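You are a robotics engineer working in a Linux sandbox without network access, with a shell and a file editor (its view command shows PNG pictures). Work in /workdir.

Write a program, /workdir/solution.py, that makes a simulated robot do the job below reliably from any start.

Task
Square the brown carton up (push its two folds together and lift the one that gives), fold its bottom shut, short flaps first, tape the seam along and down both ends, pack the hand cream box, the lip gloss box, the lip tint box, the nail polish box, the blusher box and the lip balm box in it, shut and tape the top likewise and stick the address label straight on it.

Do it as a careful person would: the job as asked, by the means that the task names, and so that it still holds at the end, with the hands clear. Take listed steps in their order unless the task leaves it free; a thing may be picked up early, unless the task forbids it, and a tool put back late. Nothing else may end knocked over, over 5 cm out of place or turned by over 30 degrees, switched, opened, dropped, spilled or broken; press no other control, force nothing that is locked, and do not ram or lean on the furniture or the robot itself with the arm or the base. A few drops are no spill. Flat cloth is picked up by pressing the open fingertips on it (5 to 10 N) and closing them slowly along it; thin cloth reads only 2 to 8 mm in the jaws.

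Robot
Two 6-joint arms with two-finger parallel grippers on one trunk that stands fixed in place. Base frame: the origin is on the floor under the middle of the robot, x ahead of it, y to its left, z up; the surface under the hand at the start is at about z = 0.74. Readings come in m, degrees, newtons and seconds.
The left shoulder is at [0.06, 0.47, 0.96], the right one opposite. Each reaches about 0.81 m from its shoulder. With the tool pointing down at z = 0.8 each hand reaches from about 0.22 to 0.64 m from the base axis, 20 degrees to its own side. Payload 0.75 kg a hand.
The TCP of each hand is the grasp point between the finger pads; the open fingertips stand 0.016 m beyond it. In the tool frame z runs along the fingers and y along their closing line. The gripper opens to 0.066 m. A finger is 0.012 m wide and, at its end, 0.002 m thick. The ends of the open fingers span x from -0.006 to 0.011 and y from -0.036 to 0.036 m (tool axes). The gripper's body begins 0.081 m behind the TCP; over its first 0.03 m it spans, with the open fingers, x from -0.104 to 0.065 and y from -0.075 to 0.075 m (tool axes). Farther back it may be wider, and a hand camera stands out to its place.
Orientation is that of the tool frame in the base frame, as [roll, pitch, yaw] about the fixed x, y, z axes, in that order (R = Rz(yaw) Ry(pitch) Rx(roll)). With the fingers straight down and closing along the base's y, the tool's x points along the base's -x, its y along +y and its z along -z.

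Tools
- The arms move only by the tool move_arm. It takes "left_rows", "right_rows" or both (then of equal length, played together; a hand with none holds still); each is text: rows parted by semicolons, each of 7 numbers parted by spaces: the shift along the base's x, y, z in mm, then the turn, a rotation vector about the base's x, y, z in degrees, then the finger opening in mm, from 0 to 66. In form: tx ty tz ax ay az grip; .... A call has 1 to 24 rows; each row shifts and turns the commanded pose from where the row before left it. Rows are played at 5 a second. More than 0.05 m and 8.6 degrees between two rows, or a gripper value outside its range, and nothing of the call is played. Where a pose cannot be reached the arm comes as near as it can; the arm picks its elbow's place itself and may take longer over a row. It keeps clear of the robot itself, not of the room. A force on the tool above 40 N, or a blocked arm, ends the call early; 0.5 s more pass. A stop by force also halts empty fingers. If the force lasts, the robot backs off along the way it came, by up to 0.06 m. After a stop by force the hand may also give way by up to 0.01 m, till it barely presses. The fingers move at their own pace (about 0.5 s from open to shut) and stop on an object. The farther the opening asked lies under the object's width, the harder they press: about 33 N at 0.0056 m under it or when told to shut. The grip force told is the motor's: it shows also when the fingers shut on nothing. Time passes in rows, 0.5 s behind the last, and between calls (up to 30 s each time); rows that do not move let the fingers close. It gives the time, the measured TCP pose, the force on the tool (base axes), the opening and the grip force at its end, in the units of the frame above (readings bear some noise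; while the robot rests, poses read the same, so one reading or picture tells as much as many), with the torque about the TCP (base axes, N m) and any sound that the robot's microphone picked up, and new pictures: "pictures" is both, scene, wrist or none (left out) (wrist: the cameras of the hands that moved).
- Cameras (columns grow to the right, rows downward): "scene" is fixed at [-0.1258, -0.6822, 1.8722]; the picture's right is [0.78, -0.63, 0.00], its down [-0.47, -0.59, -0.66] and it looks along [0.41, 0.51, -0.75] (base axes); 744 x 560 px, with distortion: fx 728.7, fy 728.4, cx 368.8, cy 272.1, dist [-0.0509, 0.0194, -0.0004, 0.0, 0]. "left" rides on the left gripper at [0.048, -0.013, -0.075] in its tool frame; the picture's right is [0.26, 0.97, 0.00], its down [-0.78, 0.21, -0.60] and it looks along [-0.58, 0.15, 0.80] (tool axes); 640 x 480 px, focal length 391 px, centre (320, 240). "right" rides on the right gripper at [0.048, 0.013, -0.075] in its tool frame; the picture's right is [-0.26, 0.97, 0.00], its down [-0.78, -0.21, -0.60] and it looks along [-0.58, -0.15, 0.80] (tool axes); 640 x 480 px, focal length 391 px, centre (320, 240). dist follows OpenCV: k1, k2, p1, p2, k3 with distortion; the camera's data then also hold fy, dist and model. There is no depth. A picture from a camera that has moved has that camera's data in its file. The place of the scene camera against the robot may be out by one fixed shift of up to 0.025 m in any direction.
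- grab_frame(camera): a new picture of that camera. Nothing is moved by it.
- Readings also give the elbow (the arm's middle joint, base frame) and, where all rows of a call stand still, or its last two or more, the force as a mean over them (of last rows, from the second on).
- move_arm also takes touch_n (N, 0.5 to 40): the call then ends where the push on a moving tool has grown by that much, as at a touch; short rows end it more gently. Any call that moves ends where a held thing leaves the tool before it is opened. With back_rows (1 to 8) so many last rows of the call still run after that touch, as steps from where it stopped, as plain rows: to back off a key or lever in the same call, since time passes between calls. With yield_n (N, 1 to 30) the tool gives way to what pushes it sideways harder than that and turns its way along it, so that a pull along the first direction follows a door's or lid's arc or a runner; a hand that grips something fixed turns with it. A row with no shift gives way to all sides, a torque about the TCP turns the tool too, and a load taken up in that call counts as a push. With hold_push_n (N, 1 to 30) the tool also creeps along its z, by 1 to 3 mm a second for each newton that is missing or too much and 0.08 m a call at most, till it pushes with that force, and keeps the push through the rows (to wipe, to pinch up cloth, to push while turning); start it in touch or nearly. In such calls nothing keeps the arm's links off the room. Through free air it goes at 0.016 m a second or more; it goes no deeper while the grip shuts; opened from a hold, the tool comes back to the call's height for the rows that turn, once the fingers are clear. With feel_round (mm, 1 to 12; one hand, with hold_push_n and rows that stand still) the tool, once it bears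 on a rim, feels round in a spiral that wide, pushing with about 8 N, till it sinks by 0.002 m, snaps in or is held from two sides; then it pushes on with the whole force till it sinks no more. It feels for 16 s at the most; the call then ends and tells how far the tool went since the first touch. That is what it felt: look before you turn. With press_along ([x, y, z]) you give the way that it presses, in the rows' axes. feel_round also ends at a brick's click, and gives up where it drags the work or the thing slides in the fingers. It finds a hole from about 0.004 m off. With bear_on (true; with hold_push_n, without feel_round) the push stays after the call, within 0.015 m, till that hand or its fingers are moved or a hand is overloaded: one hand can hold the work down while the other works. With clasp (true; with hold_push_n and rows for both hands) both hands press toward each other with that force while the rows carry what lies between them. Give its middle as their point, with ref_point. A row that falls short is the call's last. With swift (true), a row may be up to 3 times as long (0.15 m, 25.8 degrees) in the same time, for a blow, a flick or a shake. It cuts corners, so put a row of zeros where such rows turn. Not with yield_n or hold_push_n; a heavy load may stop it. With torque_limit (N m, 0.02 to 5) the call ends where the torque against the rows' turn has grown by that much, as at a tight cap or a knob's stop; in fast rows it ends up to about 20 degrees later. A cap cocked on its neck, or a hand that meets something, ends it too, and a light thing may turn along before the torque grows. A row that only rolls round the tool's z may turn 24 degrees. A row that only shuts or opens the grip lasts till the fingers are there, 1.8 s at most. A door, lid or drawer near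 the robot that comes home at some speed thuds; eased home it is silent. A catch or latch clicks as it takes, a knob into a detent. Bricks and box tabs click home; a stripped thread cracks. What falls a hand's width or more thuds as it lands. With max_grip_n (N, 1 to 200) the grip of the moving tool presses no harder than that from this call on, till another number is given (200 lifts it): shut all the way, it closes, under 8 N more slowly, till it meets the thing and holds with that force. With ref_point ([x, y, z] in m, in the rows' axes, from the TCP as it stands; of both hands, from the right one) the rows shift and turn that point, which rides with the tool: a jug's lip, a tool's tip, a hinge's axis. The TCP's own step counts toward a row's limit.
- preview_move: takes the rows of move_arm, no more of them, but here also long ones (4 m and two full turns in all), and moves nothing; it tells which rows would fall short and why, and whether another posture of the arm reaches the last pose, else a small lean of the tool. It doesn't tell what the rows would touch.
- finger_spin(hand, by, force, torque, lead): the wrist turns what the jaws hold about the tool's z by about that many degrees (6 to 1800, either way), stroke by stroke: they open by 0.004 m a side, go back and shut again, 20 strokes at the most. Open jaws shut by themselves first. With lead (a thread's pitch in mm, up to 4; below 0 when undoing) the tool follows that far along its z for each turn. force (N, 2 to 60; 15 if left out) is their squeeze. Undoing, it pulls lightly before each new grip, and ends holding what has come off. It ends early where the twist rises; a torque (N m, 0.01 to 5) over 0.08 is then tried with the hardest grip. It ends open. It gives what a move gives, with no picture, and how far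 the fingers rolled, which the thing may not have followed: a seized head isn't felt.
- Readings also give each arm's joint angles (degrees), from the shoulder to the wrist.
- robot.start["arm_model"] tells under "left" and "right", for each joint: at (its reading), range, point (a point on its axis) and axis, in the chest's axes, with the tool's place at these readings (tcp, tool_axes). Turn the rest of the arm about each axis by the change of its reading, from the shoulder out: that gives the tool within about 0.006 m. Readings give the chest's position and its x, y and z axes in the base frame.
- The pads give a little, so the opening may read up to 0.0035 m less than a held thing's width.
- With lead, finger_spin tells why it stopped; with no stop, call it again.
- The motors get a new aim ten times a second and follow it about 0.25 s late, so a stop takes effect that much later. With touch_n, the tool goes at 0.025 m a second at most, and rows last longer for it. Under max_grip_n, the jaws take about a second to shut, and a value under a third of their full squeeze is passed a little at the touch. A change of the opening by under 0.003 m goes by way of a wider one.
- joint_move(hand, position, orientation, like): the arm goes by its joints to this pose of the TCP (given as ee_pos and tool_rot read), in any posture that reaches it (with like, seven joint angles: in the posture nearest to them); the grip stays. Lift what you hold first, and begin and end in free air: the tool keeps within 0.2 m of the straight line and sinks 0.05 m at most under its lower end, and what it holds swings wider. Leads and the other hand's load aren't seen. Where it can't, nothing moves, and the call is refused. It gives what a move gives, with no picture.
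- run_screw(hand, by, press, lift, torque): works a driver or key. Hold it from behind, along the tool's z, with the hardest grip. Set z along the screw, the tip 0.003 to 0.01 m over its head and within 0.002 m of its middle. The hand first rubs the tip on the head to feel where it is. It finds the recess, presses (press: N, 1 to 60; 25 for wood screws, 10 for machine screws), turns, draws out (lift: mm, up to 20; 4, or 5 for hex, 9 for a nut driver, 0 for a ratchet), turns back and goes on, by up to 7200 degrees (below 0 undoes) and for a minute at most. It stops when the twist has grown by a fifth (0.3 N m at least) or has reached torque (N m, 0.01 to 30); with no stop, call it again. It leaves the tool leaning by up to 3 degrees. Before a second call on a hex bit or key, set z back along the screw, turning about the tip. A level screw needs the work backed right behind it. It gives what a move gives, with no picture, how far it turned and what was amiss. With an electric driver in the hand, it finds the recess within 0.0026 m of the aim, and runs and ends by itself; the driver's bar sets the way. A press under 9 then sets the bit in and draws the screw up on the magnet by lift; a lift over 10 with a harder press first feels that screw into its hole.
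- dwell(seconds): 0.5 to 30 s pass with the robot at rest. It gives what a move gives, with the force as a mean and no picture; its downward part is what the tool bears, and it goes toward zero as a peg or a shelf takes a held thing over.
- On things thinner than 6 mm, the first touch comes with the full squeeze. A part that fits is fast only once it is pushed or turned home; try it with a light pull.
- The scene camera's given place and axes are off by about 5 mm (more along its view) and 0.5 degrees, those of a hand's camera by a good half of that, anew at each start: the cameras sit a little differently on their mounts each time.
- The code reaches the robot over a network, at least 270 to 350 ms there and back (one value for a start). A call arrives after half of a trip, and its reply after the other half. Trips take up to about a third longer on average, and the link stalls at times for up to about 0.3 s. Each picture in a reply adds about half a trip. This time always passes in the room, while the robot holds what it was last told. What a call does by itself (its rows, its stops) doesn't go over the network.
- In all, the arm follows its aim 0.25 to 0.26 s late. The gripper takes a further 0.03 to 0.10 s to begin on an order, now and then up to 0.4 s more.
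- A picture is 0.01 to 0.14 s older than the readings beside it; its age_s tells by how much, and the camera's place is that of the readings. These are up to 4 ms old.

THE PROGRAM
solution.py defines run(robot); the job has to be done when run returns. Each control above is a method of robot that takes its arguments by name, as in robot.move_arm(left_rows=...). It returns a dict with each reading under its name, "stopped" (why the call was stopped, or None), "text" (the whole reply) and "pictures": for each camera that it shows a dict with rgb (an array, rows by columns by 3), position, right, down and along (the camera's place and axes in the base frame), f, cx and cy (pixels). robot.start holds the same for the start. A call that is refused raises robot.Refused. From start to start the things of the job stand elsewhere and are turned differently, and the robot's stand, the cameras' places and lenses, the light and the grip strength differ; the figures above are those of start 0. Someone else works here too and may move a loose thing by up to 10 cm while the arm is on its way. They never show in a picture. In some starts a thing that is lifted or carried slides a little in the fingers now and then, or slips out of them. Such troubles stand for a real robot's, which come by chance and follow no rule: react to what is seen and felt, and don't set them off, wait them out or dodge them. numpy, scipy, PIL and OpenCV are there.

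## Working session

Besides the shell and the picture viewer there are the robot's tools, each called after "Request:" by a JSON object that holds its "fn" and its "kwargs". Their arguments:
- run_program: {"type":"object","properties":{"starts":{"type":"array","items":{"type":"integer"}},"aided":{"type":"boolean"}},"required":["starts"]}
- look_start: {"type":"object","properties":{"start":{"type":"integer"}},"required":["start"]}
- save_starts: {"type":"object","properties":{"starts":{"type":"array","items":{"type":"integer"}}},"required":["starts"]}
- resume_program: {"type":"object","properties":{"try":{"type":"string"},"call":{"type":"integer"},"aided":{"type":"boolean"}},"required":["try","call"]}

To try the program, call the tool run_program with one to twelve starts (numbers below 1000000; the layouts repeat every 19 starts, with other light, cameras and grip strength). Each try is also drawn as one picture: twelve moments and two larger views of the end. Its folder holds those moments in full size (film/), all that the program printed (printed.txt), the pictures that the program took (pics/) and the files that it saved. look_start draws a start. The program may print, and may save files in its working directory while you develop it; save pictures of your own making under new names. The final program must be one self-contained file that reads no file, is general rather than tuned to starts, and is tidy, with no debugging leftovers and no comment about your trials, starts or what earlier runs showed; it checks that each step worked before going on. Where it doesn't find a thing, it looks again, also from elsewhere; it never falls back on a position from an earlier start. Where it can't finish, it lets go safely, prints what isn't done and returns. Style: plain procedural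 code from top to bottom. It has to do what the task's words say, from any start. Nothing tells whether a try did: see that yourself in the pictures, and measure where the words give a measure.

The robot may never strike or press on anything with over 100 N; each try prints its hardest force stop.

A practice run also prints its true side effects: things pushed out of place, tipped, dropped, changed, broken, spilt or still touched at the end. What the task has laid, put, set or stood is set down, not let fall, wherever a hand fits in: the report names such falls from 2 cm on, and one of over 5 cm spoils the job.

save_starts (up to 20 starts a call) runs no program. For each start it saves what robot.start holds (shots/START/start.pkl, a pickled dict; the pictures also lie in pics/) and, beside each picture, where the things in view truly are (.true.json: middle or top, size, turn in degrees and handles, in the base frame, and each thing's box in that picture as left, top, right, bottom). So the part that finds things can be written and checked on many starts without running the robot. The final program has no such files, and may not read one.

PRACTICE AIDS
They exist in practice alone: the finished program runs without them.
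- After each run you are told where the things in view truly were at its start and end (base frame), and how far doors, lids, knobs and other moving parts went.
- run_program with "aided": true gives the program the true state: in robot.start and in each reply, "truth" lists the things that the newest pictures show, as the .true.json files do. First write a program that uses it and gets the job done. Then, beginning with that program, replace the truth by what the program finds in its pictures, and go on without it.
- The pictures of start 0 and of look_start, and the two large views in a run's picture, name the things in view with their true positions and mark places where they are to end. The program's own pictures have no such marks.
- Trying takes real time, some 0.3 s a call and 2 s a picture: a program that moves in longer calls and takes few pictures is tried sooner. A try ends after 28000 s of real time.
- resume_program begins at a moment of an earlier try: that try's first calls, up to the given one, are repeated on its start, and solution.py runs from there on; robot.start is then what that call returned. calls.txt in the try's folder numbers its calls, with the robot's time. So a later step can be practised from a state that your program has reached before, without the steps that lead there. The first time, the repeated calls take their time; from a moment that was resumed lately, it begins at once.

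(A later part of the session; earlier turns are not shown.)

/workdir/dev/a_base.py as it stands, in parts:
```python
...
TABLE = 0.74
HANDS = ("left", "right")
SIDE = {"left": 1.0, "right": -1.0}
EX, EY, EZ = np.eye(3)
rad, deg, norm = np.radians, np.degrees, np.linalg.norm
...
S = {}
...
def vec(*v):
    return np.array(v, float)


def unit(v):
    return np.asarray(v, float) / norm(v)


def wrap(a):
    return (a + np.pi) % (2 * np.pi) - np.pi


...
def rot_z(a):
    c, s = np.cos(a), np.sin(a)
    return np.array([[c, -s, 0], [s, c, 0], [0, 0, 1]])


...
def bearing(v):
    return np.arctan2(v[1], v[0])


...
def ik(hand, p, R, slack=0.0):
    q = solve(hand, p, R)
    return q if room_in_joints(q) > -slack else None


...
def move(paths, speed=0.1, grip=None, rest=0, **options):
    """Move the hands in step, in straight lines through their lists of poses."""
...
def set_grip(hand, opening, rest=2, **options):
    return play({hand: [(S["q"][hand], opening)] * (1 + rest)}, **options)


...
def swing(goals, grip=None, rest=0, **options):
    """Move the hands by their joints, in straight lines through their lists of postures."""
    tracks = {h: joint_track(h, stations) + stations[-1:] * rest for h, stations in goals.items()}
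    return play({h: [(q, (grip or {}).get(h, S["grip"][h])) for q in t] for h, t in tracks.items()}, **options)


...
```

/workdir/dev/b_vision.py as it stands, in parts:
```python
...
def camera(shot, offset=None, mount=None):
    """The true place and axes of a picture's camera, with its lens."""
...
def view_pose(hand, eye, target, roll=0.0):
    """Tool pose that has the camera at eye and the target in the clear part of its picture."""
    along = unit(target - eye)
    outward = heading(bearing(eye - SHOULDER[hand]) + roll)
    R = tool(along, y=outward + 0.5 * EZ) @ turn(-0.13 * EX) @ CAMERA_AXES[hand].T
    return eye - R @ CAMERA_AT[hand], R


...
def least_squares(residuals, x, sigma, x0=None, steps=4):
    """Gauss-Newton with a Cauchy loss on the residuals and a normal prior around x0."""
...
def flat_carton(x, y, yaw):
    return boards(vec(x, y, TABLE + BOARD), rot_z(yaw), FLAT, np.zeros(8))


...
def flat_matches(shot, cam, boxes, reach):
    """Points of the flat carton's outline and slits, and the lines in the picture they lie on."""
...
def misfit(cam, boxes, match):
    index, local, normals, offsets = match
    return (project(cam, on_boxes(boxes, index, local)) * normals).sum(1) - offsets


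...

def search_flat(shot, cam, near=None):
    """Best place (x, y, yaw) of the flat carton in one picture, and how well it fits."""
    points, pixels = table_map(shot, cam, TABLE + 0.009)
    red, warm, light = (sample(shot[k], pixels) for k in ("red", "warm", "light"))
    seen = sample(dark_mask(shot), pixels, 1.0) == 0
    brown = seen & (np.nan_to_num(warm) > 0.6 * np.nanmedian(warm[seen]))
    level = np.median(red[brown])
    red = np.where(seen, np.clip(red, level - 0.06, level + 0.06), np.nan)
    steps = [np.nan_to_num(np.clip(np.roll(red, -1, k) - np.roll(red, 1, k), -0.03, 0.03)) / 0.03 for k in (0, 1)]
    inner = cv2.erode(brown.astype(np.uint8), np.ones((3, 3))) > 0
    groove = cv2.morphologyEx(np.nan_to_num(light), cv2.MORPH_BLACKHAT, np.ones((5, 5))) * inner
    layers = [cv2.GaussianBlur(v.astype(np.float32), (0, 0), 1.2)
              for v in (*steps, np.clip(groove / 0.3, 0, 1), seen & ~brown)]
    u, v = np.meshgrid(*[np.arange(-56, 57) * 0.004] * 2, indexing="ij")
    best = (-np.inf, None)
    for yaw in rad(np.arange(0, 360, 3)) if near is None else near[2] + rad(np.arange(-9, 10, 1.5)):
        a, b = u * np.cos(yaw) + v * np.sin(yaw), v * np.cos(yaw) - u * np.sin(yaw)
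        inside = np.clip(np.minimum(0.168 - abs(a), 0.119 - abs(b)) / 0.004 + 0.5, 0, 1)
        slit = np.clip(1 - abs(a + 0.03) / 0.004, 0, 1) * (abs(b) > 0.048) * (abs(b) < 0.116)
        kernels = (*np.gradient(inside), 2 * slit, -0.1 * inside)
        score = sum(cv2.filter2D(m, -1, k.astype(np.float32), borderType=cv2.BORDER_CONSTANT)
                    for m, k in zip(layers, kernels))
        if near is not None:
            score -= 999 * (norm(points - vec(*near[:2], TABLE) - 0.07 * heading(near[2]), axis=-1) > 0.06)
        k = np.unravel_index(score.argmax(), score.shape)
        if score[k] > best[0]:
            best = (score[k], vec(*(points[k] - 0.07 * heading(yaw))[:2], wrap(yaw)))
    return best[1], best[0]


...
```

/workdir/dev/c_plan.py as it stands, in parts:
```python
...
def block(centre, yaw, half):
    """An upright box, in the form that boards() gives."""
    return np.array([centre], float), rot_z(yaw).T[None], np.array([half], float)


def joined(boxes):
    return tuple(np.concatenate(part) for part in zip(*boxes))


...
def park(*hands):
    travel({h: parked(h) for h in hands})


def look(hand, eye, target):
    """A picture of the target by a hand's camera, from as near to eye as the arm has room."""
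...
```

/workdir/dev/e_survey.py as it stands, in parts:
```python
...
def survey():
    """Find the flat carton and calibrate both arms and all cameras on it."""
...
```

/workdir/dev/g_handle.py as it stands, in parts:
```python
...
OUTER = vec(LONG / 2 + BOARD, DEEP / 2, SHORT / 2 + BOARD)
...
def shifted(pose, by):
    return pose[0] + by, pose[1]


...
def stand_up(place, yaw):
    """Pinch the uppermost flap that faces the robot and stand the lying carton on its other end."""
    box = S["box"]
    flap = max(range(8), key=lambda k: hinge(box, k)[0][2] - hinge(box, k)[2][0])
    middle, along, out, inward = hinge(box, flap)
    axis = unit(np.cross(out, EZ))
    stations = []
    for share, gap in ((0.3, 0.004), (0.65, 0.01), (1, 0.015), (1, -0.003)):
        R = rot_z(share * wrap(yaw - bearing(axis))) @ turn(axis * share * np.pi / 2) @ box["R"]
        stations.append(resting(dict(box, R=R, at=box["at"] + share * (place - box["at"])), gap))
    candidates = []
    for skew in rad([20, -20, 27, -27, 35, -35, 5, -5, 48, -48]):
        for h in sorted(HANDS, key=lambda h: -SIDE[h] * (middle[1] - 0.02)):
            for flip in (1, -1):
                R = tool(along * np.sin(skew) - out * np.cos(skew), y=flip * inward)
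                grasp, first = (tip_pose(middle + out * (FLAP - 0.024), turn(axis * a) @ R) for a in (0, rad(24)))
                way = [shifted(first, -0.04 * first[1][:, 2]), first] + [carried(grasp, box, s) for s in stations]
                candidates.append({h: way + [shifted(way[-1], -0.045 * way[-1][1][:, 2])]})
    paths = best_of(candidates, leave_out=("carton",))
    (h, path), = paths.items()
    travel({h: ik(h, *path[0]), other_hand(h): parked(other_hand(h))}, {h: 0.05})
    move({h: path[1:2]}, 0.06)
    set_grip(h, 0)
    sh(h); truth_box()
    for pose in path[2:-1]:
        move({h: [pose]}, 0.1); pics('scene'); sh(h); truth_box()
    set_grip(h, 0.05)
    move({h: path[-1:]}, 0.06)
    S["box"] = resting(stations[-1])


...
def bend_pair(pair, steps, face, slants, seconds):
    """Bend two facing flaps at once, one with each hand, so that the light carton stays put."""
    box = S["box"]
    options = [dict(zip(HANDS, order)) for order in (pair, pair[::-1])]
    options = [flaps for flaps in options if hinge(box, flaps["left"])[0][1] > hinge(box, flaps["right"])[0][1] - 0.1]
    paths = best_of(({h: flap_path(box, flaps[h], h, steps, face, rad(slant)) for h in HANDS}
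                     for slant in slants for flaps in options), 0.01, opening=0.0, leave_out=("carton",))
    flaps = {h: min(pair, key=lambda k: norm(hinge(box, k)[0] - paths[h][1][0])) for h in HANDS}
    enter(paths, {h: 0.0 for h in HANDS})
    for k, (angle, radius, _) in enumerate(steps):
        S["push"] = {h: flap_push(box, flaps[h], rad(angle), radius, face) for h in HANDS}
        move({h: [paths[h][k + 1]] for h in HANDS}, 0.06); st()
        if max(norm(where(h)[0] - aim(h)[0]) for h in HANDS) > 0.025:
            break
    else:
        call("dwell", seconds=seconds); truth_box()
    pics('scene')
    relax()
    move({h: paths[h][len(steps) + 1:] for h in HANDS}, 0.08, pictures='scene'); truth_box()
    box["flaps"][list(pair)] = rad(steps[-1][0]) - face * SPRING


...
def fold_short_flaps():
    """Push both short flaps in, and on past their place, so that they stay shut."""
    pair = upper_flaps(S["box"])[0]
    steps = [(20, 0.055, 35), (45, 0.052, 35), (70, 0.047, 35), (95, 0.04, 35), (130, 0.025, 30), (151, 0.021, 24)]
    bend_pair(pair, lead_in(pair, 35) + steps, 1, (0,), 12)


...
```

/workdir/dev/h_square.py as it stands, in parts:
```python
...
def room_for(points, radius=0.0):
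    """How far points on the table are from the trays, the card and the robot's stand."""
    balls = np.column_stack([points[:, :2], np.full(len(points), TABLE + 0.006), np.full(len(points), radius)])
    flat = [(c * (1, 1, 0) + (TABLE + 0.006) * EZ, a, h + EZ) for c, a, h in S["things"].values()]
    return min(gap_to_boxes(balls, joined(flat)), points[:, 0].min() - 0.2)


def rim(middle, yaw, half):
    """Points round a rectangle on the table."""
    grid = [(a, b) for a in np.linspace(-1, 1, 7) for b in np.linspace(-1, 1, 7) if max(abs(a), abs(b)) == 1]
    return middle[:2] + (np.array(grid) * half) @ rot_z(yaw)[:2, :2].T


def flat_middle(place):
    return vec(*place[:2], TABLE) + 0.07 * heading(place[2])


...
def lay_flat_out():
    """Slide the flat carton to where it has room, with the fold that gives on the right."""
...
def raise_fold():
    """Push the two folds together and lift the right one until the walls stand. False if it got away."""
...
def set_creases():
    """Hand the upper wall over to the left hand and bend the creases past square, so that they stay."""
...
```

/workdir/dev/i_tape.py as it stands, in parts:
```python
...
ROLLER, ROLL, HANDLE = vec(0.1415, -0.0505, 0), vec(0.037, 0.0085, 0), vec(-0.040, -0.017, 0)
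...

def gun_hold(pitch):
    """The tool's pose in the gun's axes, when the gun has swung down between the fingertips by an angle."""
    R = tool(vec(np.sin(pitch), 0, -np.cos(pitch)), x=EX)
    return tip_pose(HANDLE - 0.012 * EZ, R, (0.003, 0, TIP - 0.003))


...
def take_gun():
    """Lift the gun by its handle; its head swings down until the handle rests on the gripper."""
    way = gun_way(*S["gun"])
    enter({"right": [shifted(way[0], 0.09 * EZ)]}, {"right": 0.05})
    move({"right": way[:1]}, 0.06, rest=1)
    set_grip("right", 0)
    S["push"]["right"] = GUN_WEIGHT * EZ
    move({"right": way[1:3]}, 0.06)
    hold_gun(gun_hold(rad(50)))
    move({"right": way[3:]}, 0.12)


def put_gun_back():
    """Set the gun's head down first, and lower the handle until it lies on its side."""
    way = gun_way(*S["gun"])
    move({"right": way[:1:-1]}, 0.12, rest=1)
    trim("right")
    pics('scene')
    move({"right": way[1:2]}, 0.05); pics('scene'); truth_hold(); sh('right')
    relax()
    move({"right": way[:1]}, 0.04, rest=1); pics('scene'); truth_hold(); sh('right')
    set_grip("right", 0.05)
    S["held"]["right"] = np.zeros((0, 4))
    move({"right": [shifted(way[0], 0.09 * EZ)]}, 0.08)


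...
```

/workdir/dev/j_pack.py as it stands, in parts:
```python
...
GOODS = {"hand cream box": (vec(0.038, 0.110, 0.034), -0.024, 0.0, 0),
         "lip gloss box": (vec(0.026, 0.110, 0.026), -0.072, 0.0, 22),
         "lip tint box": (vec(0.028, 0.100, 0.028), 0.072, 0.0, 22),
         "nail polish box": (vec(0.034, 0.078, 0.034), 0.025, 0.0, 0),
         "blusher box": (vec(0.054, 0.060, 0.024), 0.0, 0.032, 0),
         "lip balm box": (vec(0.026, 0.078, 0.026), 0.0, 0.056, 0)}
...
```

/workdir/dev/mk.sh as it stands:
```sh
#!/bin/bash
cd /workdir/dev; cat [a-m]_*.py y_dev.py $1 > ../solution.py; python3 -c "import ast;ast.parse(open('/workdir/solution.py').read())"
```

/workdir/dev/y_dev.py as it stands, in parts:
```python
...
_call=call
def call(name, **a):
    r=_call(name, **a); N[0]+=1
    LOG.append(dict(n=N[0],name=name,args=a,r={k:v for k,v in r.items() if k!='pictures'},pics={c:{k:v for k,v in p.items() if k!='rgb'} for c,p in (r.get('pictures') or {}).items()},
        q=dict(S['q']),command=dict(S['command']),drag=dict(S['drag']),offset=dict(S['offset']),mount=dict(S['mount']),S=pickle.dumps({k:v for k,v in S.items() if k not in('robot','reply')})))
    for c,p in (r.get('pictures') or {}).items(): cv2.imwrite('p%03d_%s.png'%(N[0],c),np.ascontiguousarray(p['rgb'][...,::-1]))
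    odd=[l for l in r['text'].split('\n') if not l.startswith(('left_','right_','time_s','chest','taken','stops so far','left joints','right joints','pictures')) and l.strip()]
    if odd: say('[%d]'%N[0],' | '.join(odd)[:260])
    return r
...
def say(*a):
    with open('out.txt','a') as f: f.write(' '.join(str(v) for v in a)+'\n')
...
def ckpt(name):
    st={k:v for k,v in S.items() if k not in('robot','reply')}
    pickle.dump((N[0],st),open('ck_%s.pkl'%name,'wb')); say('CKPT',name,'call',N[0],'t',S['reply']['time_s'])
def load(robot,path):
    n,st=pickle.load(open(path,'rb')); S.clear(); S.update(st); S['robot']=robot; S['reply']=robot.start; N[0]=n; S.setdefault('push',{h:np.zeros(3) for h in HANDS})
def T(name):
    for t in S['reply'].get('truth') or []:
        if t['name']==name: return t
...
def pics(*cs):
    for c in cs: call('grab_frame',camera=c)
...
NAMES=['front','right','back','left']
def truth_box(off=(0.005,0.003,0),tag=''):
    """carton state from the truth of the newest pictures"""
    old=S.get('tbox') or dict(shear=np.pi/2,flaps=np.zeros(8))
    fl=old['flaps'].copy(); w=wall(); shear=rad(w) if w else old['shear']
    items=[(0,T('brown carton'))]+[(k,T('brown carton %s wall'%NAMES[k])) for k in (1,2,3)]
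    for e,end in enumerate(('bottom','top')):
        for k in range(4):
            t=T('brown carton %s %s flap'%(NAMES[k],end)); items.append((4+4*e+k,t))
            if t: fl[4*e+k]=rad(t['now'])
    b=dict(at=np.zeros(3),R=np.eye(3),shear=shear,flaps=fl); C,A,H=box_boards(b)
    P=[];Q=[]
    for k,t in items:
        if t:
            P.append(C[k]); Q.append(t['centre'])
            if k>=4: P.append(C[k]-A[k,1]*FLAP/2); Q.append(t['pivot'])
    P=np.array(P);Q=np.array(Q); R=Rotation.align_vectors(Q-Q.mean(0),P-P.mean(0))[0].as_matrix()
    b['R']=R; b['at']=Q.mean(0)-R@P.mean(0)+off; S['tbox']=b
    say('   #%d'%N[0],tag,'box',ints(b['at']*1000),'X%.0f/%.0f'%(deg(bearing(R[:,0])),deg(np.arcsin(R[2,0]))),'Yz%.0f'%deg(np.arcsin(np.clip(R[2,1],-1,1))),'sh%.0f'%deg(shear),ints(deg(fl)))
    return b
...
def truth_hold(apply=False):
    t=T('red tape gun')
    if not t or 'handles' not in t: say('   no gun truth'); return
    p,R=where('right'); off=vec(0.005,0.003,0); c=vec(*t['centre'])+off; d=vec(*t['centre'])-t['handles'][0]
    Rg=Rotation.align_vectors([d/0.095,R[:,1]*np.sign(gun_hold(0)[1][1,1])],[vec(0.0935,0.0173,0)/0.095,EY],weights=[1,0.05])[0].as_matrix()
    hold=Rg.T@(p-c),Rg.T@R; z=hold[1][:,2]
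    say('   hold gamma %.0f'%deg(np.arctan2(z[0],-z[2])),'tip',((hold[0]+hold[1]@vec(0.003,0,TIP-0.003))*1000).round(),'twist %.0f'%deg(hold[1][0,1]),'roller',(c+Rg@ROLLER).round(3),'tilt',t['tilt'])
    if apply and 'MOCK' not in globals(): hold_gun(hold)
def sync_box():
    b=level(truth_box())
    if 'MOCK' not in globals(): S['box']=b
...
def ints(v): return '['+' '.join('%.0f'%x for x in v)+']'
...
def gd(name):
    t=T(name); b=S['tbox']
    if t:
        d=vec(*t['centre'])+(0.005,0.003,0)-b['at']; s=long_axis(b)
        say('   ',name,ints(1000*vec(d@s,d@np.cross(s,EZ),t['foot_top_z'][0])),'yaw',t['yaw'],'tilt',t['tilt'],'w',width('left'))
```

```bash
cd /workdir/dev; python3 - <<'E'
s=open('b_vision.py').read()
s=s.replace('''def search_flat(shot, cam, near=None):''','''def search_flat(shot, cam, near=None, reach=0.06):''')
s=s.replace("near[2] + rad(np.arange(-9, 10, 1.5))","near[2] + rad(np.arange(-150 * reach, 151 * reach, 1.5))").replace("axis=-1) > 0.06)","axis=-1) > reach)")
open('b_vision.py','w').write(s)
s=open('g_handle.py').read()
s=s.replace("""    axis = unit(np.cross(out, EZ))
    stations = []""","""    axis = unit(np.cross(out, EZ))
    stations = []""")
open('g_handle.py','w').write(s)
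s=open('y_dev.py').read()
s=s.replace("    r=_call(name, **a); N[0]+=1\n","    r=_call(name, **a); N[0]+=1\n    for t in r.get('truth') or []: S.setdefault('seen',{})[t['name']]=t\n")
s=s.replace("def truth_box(off=(0.005,0.003,0),tag=''):","def truth_box(tag=''):\n    off=S.get('off',vec(0.005,0.003,0))")
s=s.replace("off=vec(0.005,0.003,0); c=","off=S.get('off',vec(0.005,0.003,0)); c=").replace("d=vec(*t['centre'])+(0.005,0.003,0)-b['at']","d=vec(*t['centre'])+S.get('off',vec(0.005,0.003,0))-b['at']")
s=s.replace("    P=np.array(P);Q=np.array(Q); R=","    if len(P)<3: say('   #%d'%N[0],tag,'no box'); return old\n    P=np.array(P);Q=np.array(Q); R=")
s+='''
def start_no(): return S['start']%19
def truth_layout():
    A=json.load(open('/workdir/dev/all_things.json'))
    lab=S['seen']['address label']['centre'] if 'address label' in S.get('seen',{}) else T('address label')['centre']
    k=min(A,key=lambda k:norm(vec(*A[k]['address label']['centre'])-lab)); A=A[k]; S['start']=int(k)
    c=S.get('seen',{}).get('brown carton')
    S['off']=vec(*(S['flat'][:2]-c['centre'][:2]),0) if c and 'MOCK' not in globals() else np.zeros(3)
    say('layout',k,'off',ints(S['off']*1000),'yaw err',c and deg(wrap(S['flat'][2]-rad(c['yaw']))))
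    pos=lambda n:vec(*A[n]['centre'])+S['off']
    S['goods']={n:(pos(n),rad(A[n]['yaw']+90)) for n in GOODS}
    for n in GOODS: S['things'][n]=block(pos(n),rad(A[n]['yaw']),GOODS[n][0]/2)
    S['things']['goods tray']=block(np.mean([pos(n) for n in GOODS],0)*(1,1,0)+0.746*EZ,rad(A['hand cream box']['yaw']),(0.115,0.15,0.007))
    R=rot_z(rad(A['address label']['yaw'])); l=pos('address label')*(1,1,0); a=rad(A['address label']['yaw'])
    S['things']['tool tray']=block(l+R@vec(-0.07,0.0445,0.746),a,(0.14,0.18,0.007))
    S['things']['feeder']=block(l+R@vec(0,0.009,0.783),a,(0.06,0.075,0.038))
    S['gun']=l+R@vec(-0.14,0.036,0.774),rot_z(a+np.pi/2); S['things']['gun']=gun_blocks(*S['gun']); S['label']=pos('address label'),a+np.pi/2
'''
open('y_dev.py','w').write(s)
s=open('i_tape.py').read()
s=s.replace('''def gun_hold(pitch):''','''def gun_blocks(at, axes):
    """Boxes round the handle, the roll and the head of the gun as it lies."""
    parts = (((-0.088, -0.017, 0), (0.065, 0.016, 0.016)), (ROLL, (0.054, 0.054, 0.03)), ((0.115, -0.03, 0), (0.04, 0.035, 0.03)))
    return joined([block(at + axes @ centre, bearing(axes[:, 0]), half) for centre, half in parts])


def gun_hold(pitch):''')
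s=s.replace('''    set_grip("right", 0)
    S["push"]["right"] = GUN''','''    set_grip("right", 0)
    del S["things"]["gun"]
    S["push"]["right"] = GUN''')
s=s.replace('''    S["held"]["right"] = np.zeros((0, 4))
    move({"right": [shifted(way[0], 0.09''','''    S["held"]["right"], S["things"]["gun"] = np.zeros((0, 4)), gun_blocks(*S["gun"])
    move({"right": [shifted(way[0], 0.09''')
open('i_tape.py','w').write(s)
E
cat > f_see.py <<'E'


# ---------------------------------------------------------------- looking at the carton

def both_views(target, height=0.27):
    """Pictures of a place by both hands, each from its own side."""
    shots = [look(h, target + vec(-0.08, 0.17 * SIDE[h], height), target) for h in HANDS]
    return [s for s in shots if s is not None]


def see_flat():
    """Measure the flat carton's place anew."""
    shots = both_views(flat_middle(S["flat"]))
    place, _ = max((search_flat(s, camera(s), S["flat"], 0.16) for s in shots), key=lambda found: found[1])
    for reach in (10, 6, 3):
        matches = [flat_matches(s, camera(s), flat_carton(*place), reach) for s in shots]
        place = least_squares(lambda x: np.concatenate([misfit(camera(s), flat_carton(*x), m) * 3 / reach
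                                                        for s, m in zip(shots, matches)]), place, np.ones(3), steps=2)
    S["flat"] = place
    t=T('brown carton'); say('see_flat',place[:2]-S['off'][:2],deg(place[2]),t and (t['centre'],t['yaw']))
E
cat >> h_square.py <<'E'


def bench():
    """The place between the trays where the carton stands to be folded and packed."""
    places = [vec(0.385, y, TABLE) for y in np.arange(-0.04, 0.08, 0.005)]
    return max(places, key=lambda p: min(room_for(rim(p, np.pi / 2, OUTER[[0, 2]])), 0.075)
               + min(room_for(rim(p, np.pi / 2, OUTER[[0, 2]])), 0.02) - 0.7 * abs(p[1] - 0.025))
E
cat > x30.py <<'E'
def views():
    park('left','right'); pics('scene'); both_views(S['box']['at'],0.25); sync_box()
def main():
    survey()
    for h in HANDS:
        swing({h:[ik(h,*view_pose(h,vec(0.36,0.37*SIDE[h],1.09),vec(0.5,0.34*SIDE[h],0.75)))]},rest=1,pictures='wrist')
    truth_layout(); ckpt('cal')
    if 'MOCK' in globals(): globals()['see_flat']=lambda:0
    lay_flat_out(); ckpt('laid')
    ok=raise_fold(); say('raised',ok)
    if not ok: return
    set_creases(); views(); ckpt('square')
    if abs(deg(S['box']['shear'])-90)>20: return
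    stand_up(bench(),rad(90)); views(); ckpt('stood')
    fold_short_flaps(); views(); ckpt('short')
E
sed -i "s/pics('scene'); sh(h); truth_box()/st()/; s/^    sh(h); truth_box()/    st()/; /^    pics('scene')$/d; s/0.08, pictures='scene'); truth_box()/0.08); truth_box()/" g_handle.py
./mk.sh x30.py; for s in 0 1 2 4 5 6 7 8 9 11 14 15 16 18; do echo == $s; WHY=0 timeout 100 python3 mock.py $s | grep -v '^   \|CKPT\|~~~' | cut -c1-170; done
```

```text
== 0
carton at [ 0.471   0.068  -2.1118] -121.0 []
layout 0 off [0 0 0] yaw err 0.0
flat [0.4349 0.008  0.74  ] -121.0 room 0.005468520475203811 goal [ 0.41  -0.005  0.74 ] -90.0 0.015
flat [ 0.41  -0.005  0.74 ] -90.0 room 0.015 goal [ 0.41  -0.005  0.74 ] -90.0 0.015
raised False

== 1
carton at [ 0.473  0.07  -1.885] -108.0 []
layout 1 off [0 0 0] yaw err 0.0
flat [0.4514 0.0034 0.74  ] -108.0 room 0.0026210103649889627 goal [0.39 0.02 0.74] -80.0 0.012509811485987137
flat [0.39 0.02 0.74] -80.0 room 0.012509811485987137 goal [0.39 0.02 0.74] -80.0 0.012509811485987137
raised False

== 2
carton at [ 0.419   0.042  -1.6406] -94.0 []
layout 2 off [0 0 0] yaw err 0.0
flat [ 0.4141 -0.0278  0.74  ] -94.0 room 0.00039585001172466605 goal [ 0.43 -0.04  0.74] -90.0 0.014895418357775456
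flat [ 0.43 -0.04  0.74] -90.0 room 0.014895418357775456 goal [ 0.43 -0.04  0.74] -90.0 0.014895418357775456
raised False

== 4
carton at [ 0.468   0.092  -1.6232] -93.0 []
layout 4 off [0 0 0] yaw err 0.0
flat [0.4643 0.0221 0.74  ] -93.0 room -0.038202810124835326 goal [0.39 0.03 0.74] -90.0 0.0009244220243256607
flat [0.39 0.03 0.74] -90.0 room 0.0009244220243256607 goal [0.39 0.03 0.74] -90.0 0.0009244220243256607
raised False

== 5
carton at [ 0.442   0.069  -1.9897] -114.00000000000001 []
layout 5 off [0 0 0] yaw err 0.0
flat [0.4135 0.0051 0.74  ] -114.00000000000001 room 0.0021170000018807533 goal [ 0.39  -0.005  0.74 ] -90.0 0.01116443832758722
flat [ 0.39  -0.005  0.74 ] -90.0 room 0.01116443832758722 goal [ 0.39  -0.005  0.74 ] -90.0 0.01116443832758722
raised False

== 6
carton at [ 0.393   0.153  -1.5359] -88.0 []
layout 6 off [0 0 0] yaw err 0.0
flat [0.3954 0.083  0.74  ] -88.0 room -0.02350146032661267 goal [0.39  0.095 0.74 ] -100.0 0.007333438528266359
flat [0.39  0.095 0.74 ] -100.0 room 0.007333438528266359 goal [0.39  0.095 0.74 ] -100.0 0.007333438528266359
raised False

== 7
carton at [ 0.417   0.077  -1.9897] -114.00000000000001 []
layout 7 off [0 0 0] yaw err 0.0
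flat [0.3885 0.0131 0.74  ] -114.00000000000001 room -0.004919747411494729 goal [ 0.39 -0.01  0.74] -90.0 0.015
flat [ 0.39 -0.01  0.74] -90.0 room 0.015 goal [ 0.39 -0.01  0.74] -90.0 0.015
raised False

== 8
carton at [ 0.43   -0.02   -1.5533] -89.0 []
layout 8 off [0 0 0] yaw err 0.0
flat [ 0.4312 -0.09    0.74  ] -89.0 room -0.001677382798760521 goal [ 0.41 -0.11  0.74] -90.0 0.015
flat [ 0.41 -0.11  0.74] -90.0 room 0.015 goal [ 0.41 -0.11  0.74] -90.0 0.015
raised False

== 9
carton at [ 0.388  -0.032   0.0175] 1.0 []
layout 9 off [0 0 0] yaw err 0.0
flat [ 0.458  -0.0308  0.74  ] 1.0 room 0.015 goal [ 0.41 -0.06  0.74] -90.0 0.015
flat [ 0.41 -0.06  0.74] -90.0 room 0.015 goal [ 0.41 -0.06  0.74] -90.0 0.015
raised False

== 11
carton at [ 0.466   0.104  -1.5882] -91.0 []
layout 11 off [0 0 0] yaw err 0.0
flat [0.4648 0.034  0.74  ] -91.0 room -0.012286720819611074 goal [0.41 0.04 0.74] -90.0 0.015
flat [0.41 0.04 0.74] -90.0 room 0.015 goal [0.41 0.04 0.74] -90.0 0.015
raised False

== 14
carton at [ 0.387  0.043 -1.885] -108.0 []
layout 14 off [0 0 0] yaw err 0.0
flat [ 0.3654 -0.0236  0.74  ] -108.0 room -0.002462468308785243 goal [0.39 0.   0.74] -90.0 0.015
flat [0.39 0.   0.74] -90.0 room 0.015 goal [0.39 0.   0.74] -90.0 0.015
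raised False

== 15
carton at [ 0.404   0.085  -1.4835] -85.0 []
layout 15 off [0 0 0] yaw err 0.0
flat [0.4101 0.0153 0.74  ] -85.0 room -0.0021154908749583534 goal [ 0.41  -0.005  0.74 ] -90.0 0.015
flat [ 0.41  -0.005  0.74 ] -90.0 room 0.015 goal [ 0.41  -0.005  0.74 ] -90.0 0.015
raised False

== 16
carton at [ 0.353   0.156  -1.7104] -98.0 []
layout 16 off [0 0 0] yaw err 0.0
flat [0.3433 0.0867 0.74  ] -98.0 room -0.009094776963361306 goal [0.41  0.105 0.74 ] -90.0 0.015
flat [0.41  0.105 0.74 ] -90.0 room 0.015 goal [0.41  0.105 0.74 ] -90.0 0.015
raised False

== 18
carton at [ 0.37    0.109  -1.6057] -92.0 []
layout 18 off [0 0 0] yaw err 0.0
flat [0.3676 0.039  0.74  ] -92.0 room 0.015 goal [0.39 0.04 0.74] -90.0 0.015
flat [0.39 0.04 0.74] -90.0 room 0.015 goal [0.39 0.04 0.74] -90.0 0.015
raised False
```

```bash
cd /workdir/dev; ls -la; wc -l *.py; cat mk.sh; cat x30.py
```

```text
total 952
drwxr-xr-x 2 agent agent   4096 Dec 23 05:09 .
drwxr-xr-x 7 agent agent   4096 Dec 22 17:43 ..
-rw-r--r-- 1 agent agent  11342 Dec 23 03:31 a_base.py
-rw-r--r-- 1 agent agent  64274 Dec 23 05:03 all_things.json
-rw-r--r-- 1 agent agent  16082 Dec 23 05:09 b_vision.py
-rw-r--r-- 1 agent agent   8302 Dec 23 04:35 c_plan.py
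-rw-r--r-- 1 agent agent 518067 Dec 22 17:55 cal1.pkl
-rw-r--r-- 1 agent agent   3074 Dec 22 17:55 cal1.py
-rw-r--r-- 1 agent agent   1703 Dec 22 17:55 cal2.py
-rw-r--r-- 1 agent agent    591 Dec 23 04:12 crop.py
-rw-r--r-- 1 agent agent   1063 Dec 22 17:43 e1.py
-rw-r--r-- 1 agent agent   1178 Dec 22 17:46 e2.py
-rw-r--r-- 1 agent agent   1249 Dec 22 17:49 e3.py
-rw-r--r-- 1 agent agent   2565 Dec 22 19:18 e_survey.py
-rw-r--r-- 1 agent agent   1029 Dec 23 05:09 f_see.py
-rw-r--r-- 1 agent agent   1373 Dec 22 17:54 fit1.py
-rw-r--r-- 1 agent agent    459 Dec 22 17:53 fit1b.py
-rw-r--r-- 1 agent agent    559 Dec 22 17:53 fit1c.py
-rw-r--r-- 1 agent agent   1205 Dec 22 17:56 fit2.py
-rw-r--r-- 1 agent agent  10839 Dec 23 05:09 g_handle.py
-rw-r--r-- 1 agent agent   7230 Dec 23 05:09 h_square.py
-rw-r--r-- 1 agent agent   4786 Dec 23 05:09 i_tape.py
-rw-r--r-- 1 agent agent   2732 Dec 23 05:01 j_pack.py
-rw-r--r-- 1 agent agent    756 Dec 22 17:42 kin0.py
-rwxr-xr-x 1 agent agent    245 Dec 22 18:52 last.sh
-rw-r--r-- 1 agent agent   1047 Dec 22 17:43 lib0.py
-rw-r--r-- 1 agent agent   5840 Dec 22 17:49 lib1.py
-rwxr-xr-x 1 agent agent    145 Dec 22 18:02 mk.sh
-rw-r--r-- 1 agent agent   3541 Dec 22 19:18 mock.py
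-rw-r--r-- 1 agent agent    985 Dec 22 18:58 mont.py
-rw-r--r-- 1 agent agent   1491 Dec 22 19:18 off.py
-rw-r--r-- 1 agent agent  11214 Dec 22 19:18 old_a_base.txt
-rw-r--r-- 1 agent agent    604 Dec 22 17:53 ov1.py
-rw-r--r-- 1 agent agent    265 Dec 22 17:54 ov2.py
-rw-r--r-- 1 agent agent    639 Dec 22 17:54 ov3.py
-rw-r--r-- 1 agent agent    675 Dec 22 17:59 t1.py
-rw-r--r-- 1 agent agent    656 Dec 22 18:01 t2.py
-rw-r--r-- 1 agent agent   1628 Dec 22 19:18 things11.json
-rw-r--r-- 1 agent agent    974 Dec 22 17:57 tips.py
-rw-r--r-- 1 agent agent    233 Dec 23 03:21 tq.py
-rw-r--r-- 1 agent agent   3187 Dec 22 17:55 vis.py
-rw-r--r-- 1 agent agent   1545 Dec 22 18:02 x1.py
-rw-r--r-- 1 agent agent   1065 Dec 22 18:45 x10.py
-rw-r--r-- 1 agent agent    998 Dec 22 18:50 x11.py
-rw-r--r-- 1 agent agent   1605 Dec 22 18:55 x12.py
-rw-r--r-- 1 agent agent   1255 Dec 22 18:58 x13.py
-rw-r--r-- 1 agent agent    910 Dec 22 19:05 x14.py
-rw-r--r-- 1 agent agent    275 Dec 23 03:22 x15.py
-rw-r--r-- 1 agent agent    664 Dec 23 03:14 x16.py
-rw-r--r-- 1 agent agent    248 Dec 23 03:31 x17.py
-rw-r--r-- 1 agent agent   1050 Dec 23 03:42 x18.py
-rw-r--r-- 1 agent agent    186 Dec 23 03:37 x19.py
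-rw-r--r-- 1 agent agent   1620 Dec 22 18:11 x2.py
-rw-r--r-- 1 agent agent    724 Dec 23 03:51 x20.py
-rw-r--r-- 1 agent agent    737 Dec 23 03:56 x21.py
-rw-r--r-- 1 agent agent   1186 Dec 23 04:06 x22.py
-rw-r--r-- 1 agent agent    794 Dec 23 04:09 x23.py
-rw-r--r-- 1 agent agent    763 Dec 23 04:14 x24.py
-rw-r--r-- 1 agent agent   1439 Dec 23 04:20 x25.py
-rw-r--r-- 1 agent agent   2213 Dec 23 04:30 x26.py
-rw-r--r-- 1 agent agent    741 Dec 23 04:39 x27.py
-rw-r--r-- 1 agent agent    187 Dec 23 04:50 x28.py
-rw-r--r-- 1 agent agent    510 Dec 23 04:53 x29.py
-rw-r--r-- 1 agent agent   1419 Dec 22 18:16 x3.py
-rw-r--r-- 1 agent agent    640 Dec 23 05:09 x30.py
-rw-r--r-- 1 agent agent   1395 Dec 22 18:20 x4.py
-rw-r--r-- 1 agent agent    967 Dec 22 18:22 x5.py
-rw-r--r-- 1 agent agent    846 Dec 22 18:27 x6.py
-rw-r--r-- 1 agent agent   1892 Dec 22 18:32 x7.py
-rw-r--r-- 1 agent agent   1356 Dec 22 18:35 x8.py
-rw-r--r-- 1 agent agent   1253 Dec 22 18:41 x9.py
-rw-r--r-- 1 agent agent   9955 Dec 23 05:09 y_dev.py
-rw-r--r-- 1 agent agent    602 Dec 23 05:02 z1.py
-rw-r--r-- 1 agent agent    812 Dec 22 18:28 z_g1.py
-rw-r--r-- 1 agent agent   1469 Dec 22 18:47 z_g2.py
-rw-r--r-- 1 agent agent   1644 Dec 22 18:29 z_k.py
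-rw-r--r-- 1 agent agent   1048 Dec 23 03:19 z_sag.py
-rw-r--r-- 1 agent agent   1538 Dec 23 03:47 z_t1.py
-rw-r--r-- 1 agent agent    722 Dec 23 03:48 z_t2.py
   323 a_base.py
   319 b_vision.py
   200 c_plan.py
    34 cal1.py
    28 cal2.py
     8 crop.py
    20 e1.py
    27 e2.py
    25 e3.py
    55 e_survey.py
    20 f_see.py
    25 fit1.py
     8 fit1b.py
     9 fit1c.py
    16 fit2.py
   230 g_handle.py
   136 h_square.py
   103 i_tape.py
    52 j_pack.py
    19 kin0.py
    16 lib0.py
   112 lib1.py
    55 mock.py
    18 mont.py
    27 off.py
     9 ov1.py
     5 ov2.py
    10 ov3.py
    10 t1.py
    11 t2.py
    14 tips.py
     5 tq.py
    64 vis.py
    24 x1.py
    19 x10.py
    16 x11.py
    27 x12.py
    24 x13.py
    18 x14.py
     8 x15.py
    12 x16.py
     9 x17.py
    21 x18.py
     6 x19.py
    23 x2.py
    16 x20.py
    14 x21.py
    20 x22.py
    16 x23.py
    12 x24.py
    28 x25.py
    33 x26.py
    10 x27.py
     4 x28.py
     7 x29.py
    23 x3.py
    15 x30.py
    24 x4.py
    18 x5.py
    18 x6.py
    35 x7.py
    26 x8.py
    17 x9.py
   171 y_dev.py
    11 z1.py
    16 z_g1.py
    20 z_g2.py
    28 z_k.py
    17 z_sag.py
    26 z_t1.py
    14 z_t2.py
  2859 total
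#!/bin/bash
cd /workdir/dev; cat [a-m]_*.py y_dev.py $1 > ../solution.py; python3 -c "import ast;ast.parse(open('/workdir/solution.py').read())"
def views():
    park('left','right'); pics('scene'); both_views(S['box']['at'],0.25); sync_box()
def main():
    survey()
    for h in HANDS:
        swing({h:[ik(h,*view_pose(h,vec(0.36,0.37*SIDE[h],1.09),vec(0.5,0.34*SIDE[h],0.75)))]},rest=1,pictures='wrist')
    truth_layout(); ckpt('cal')
    if 'MOCK' in globals(): globals()['see_flat']=lambda:0
    lay_flat_out(); ckpt('laid')
    ok=raise_fold(); say('raised',ok)
    if not ok: return
    set_creases(); views(); ckpt('square')
    if abs(deg(S['box']['shear'])-90)>20: return
    stand_up(bench(),rad(90)); views(); ckpt('stood')
    fold_short_flaps(); views(); ckpt('short')
```

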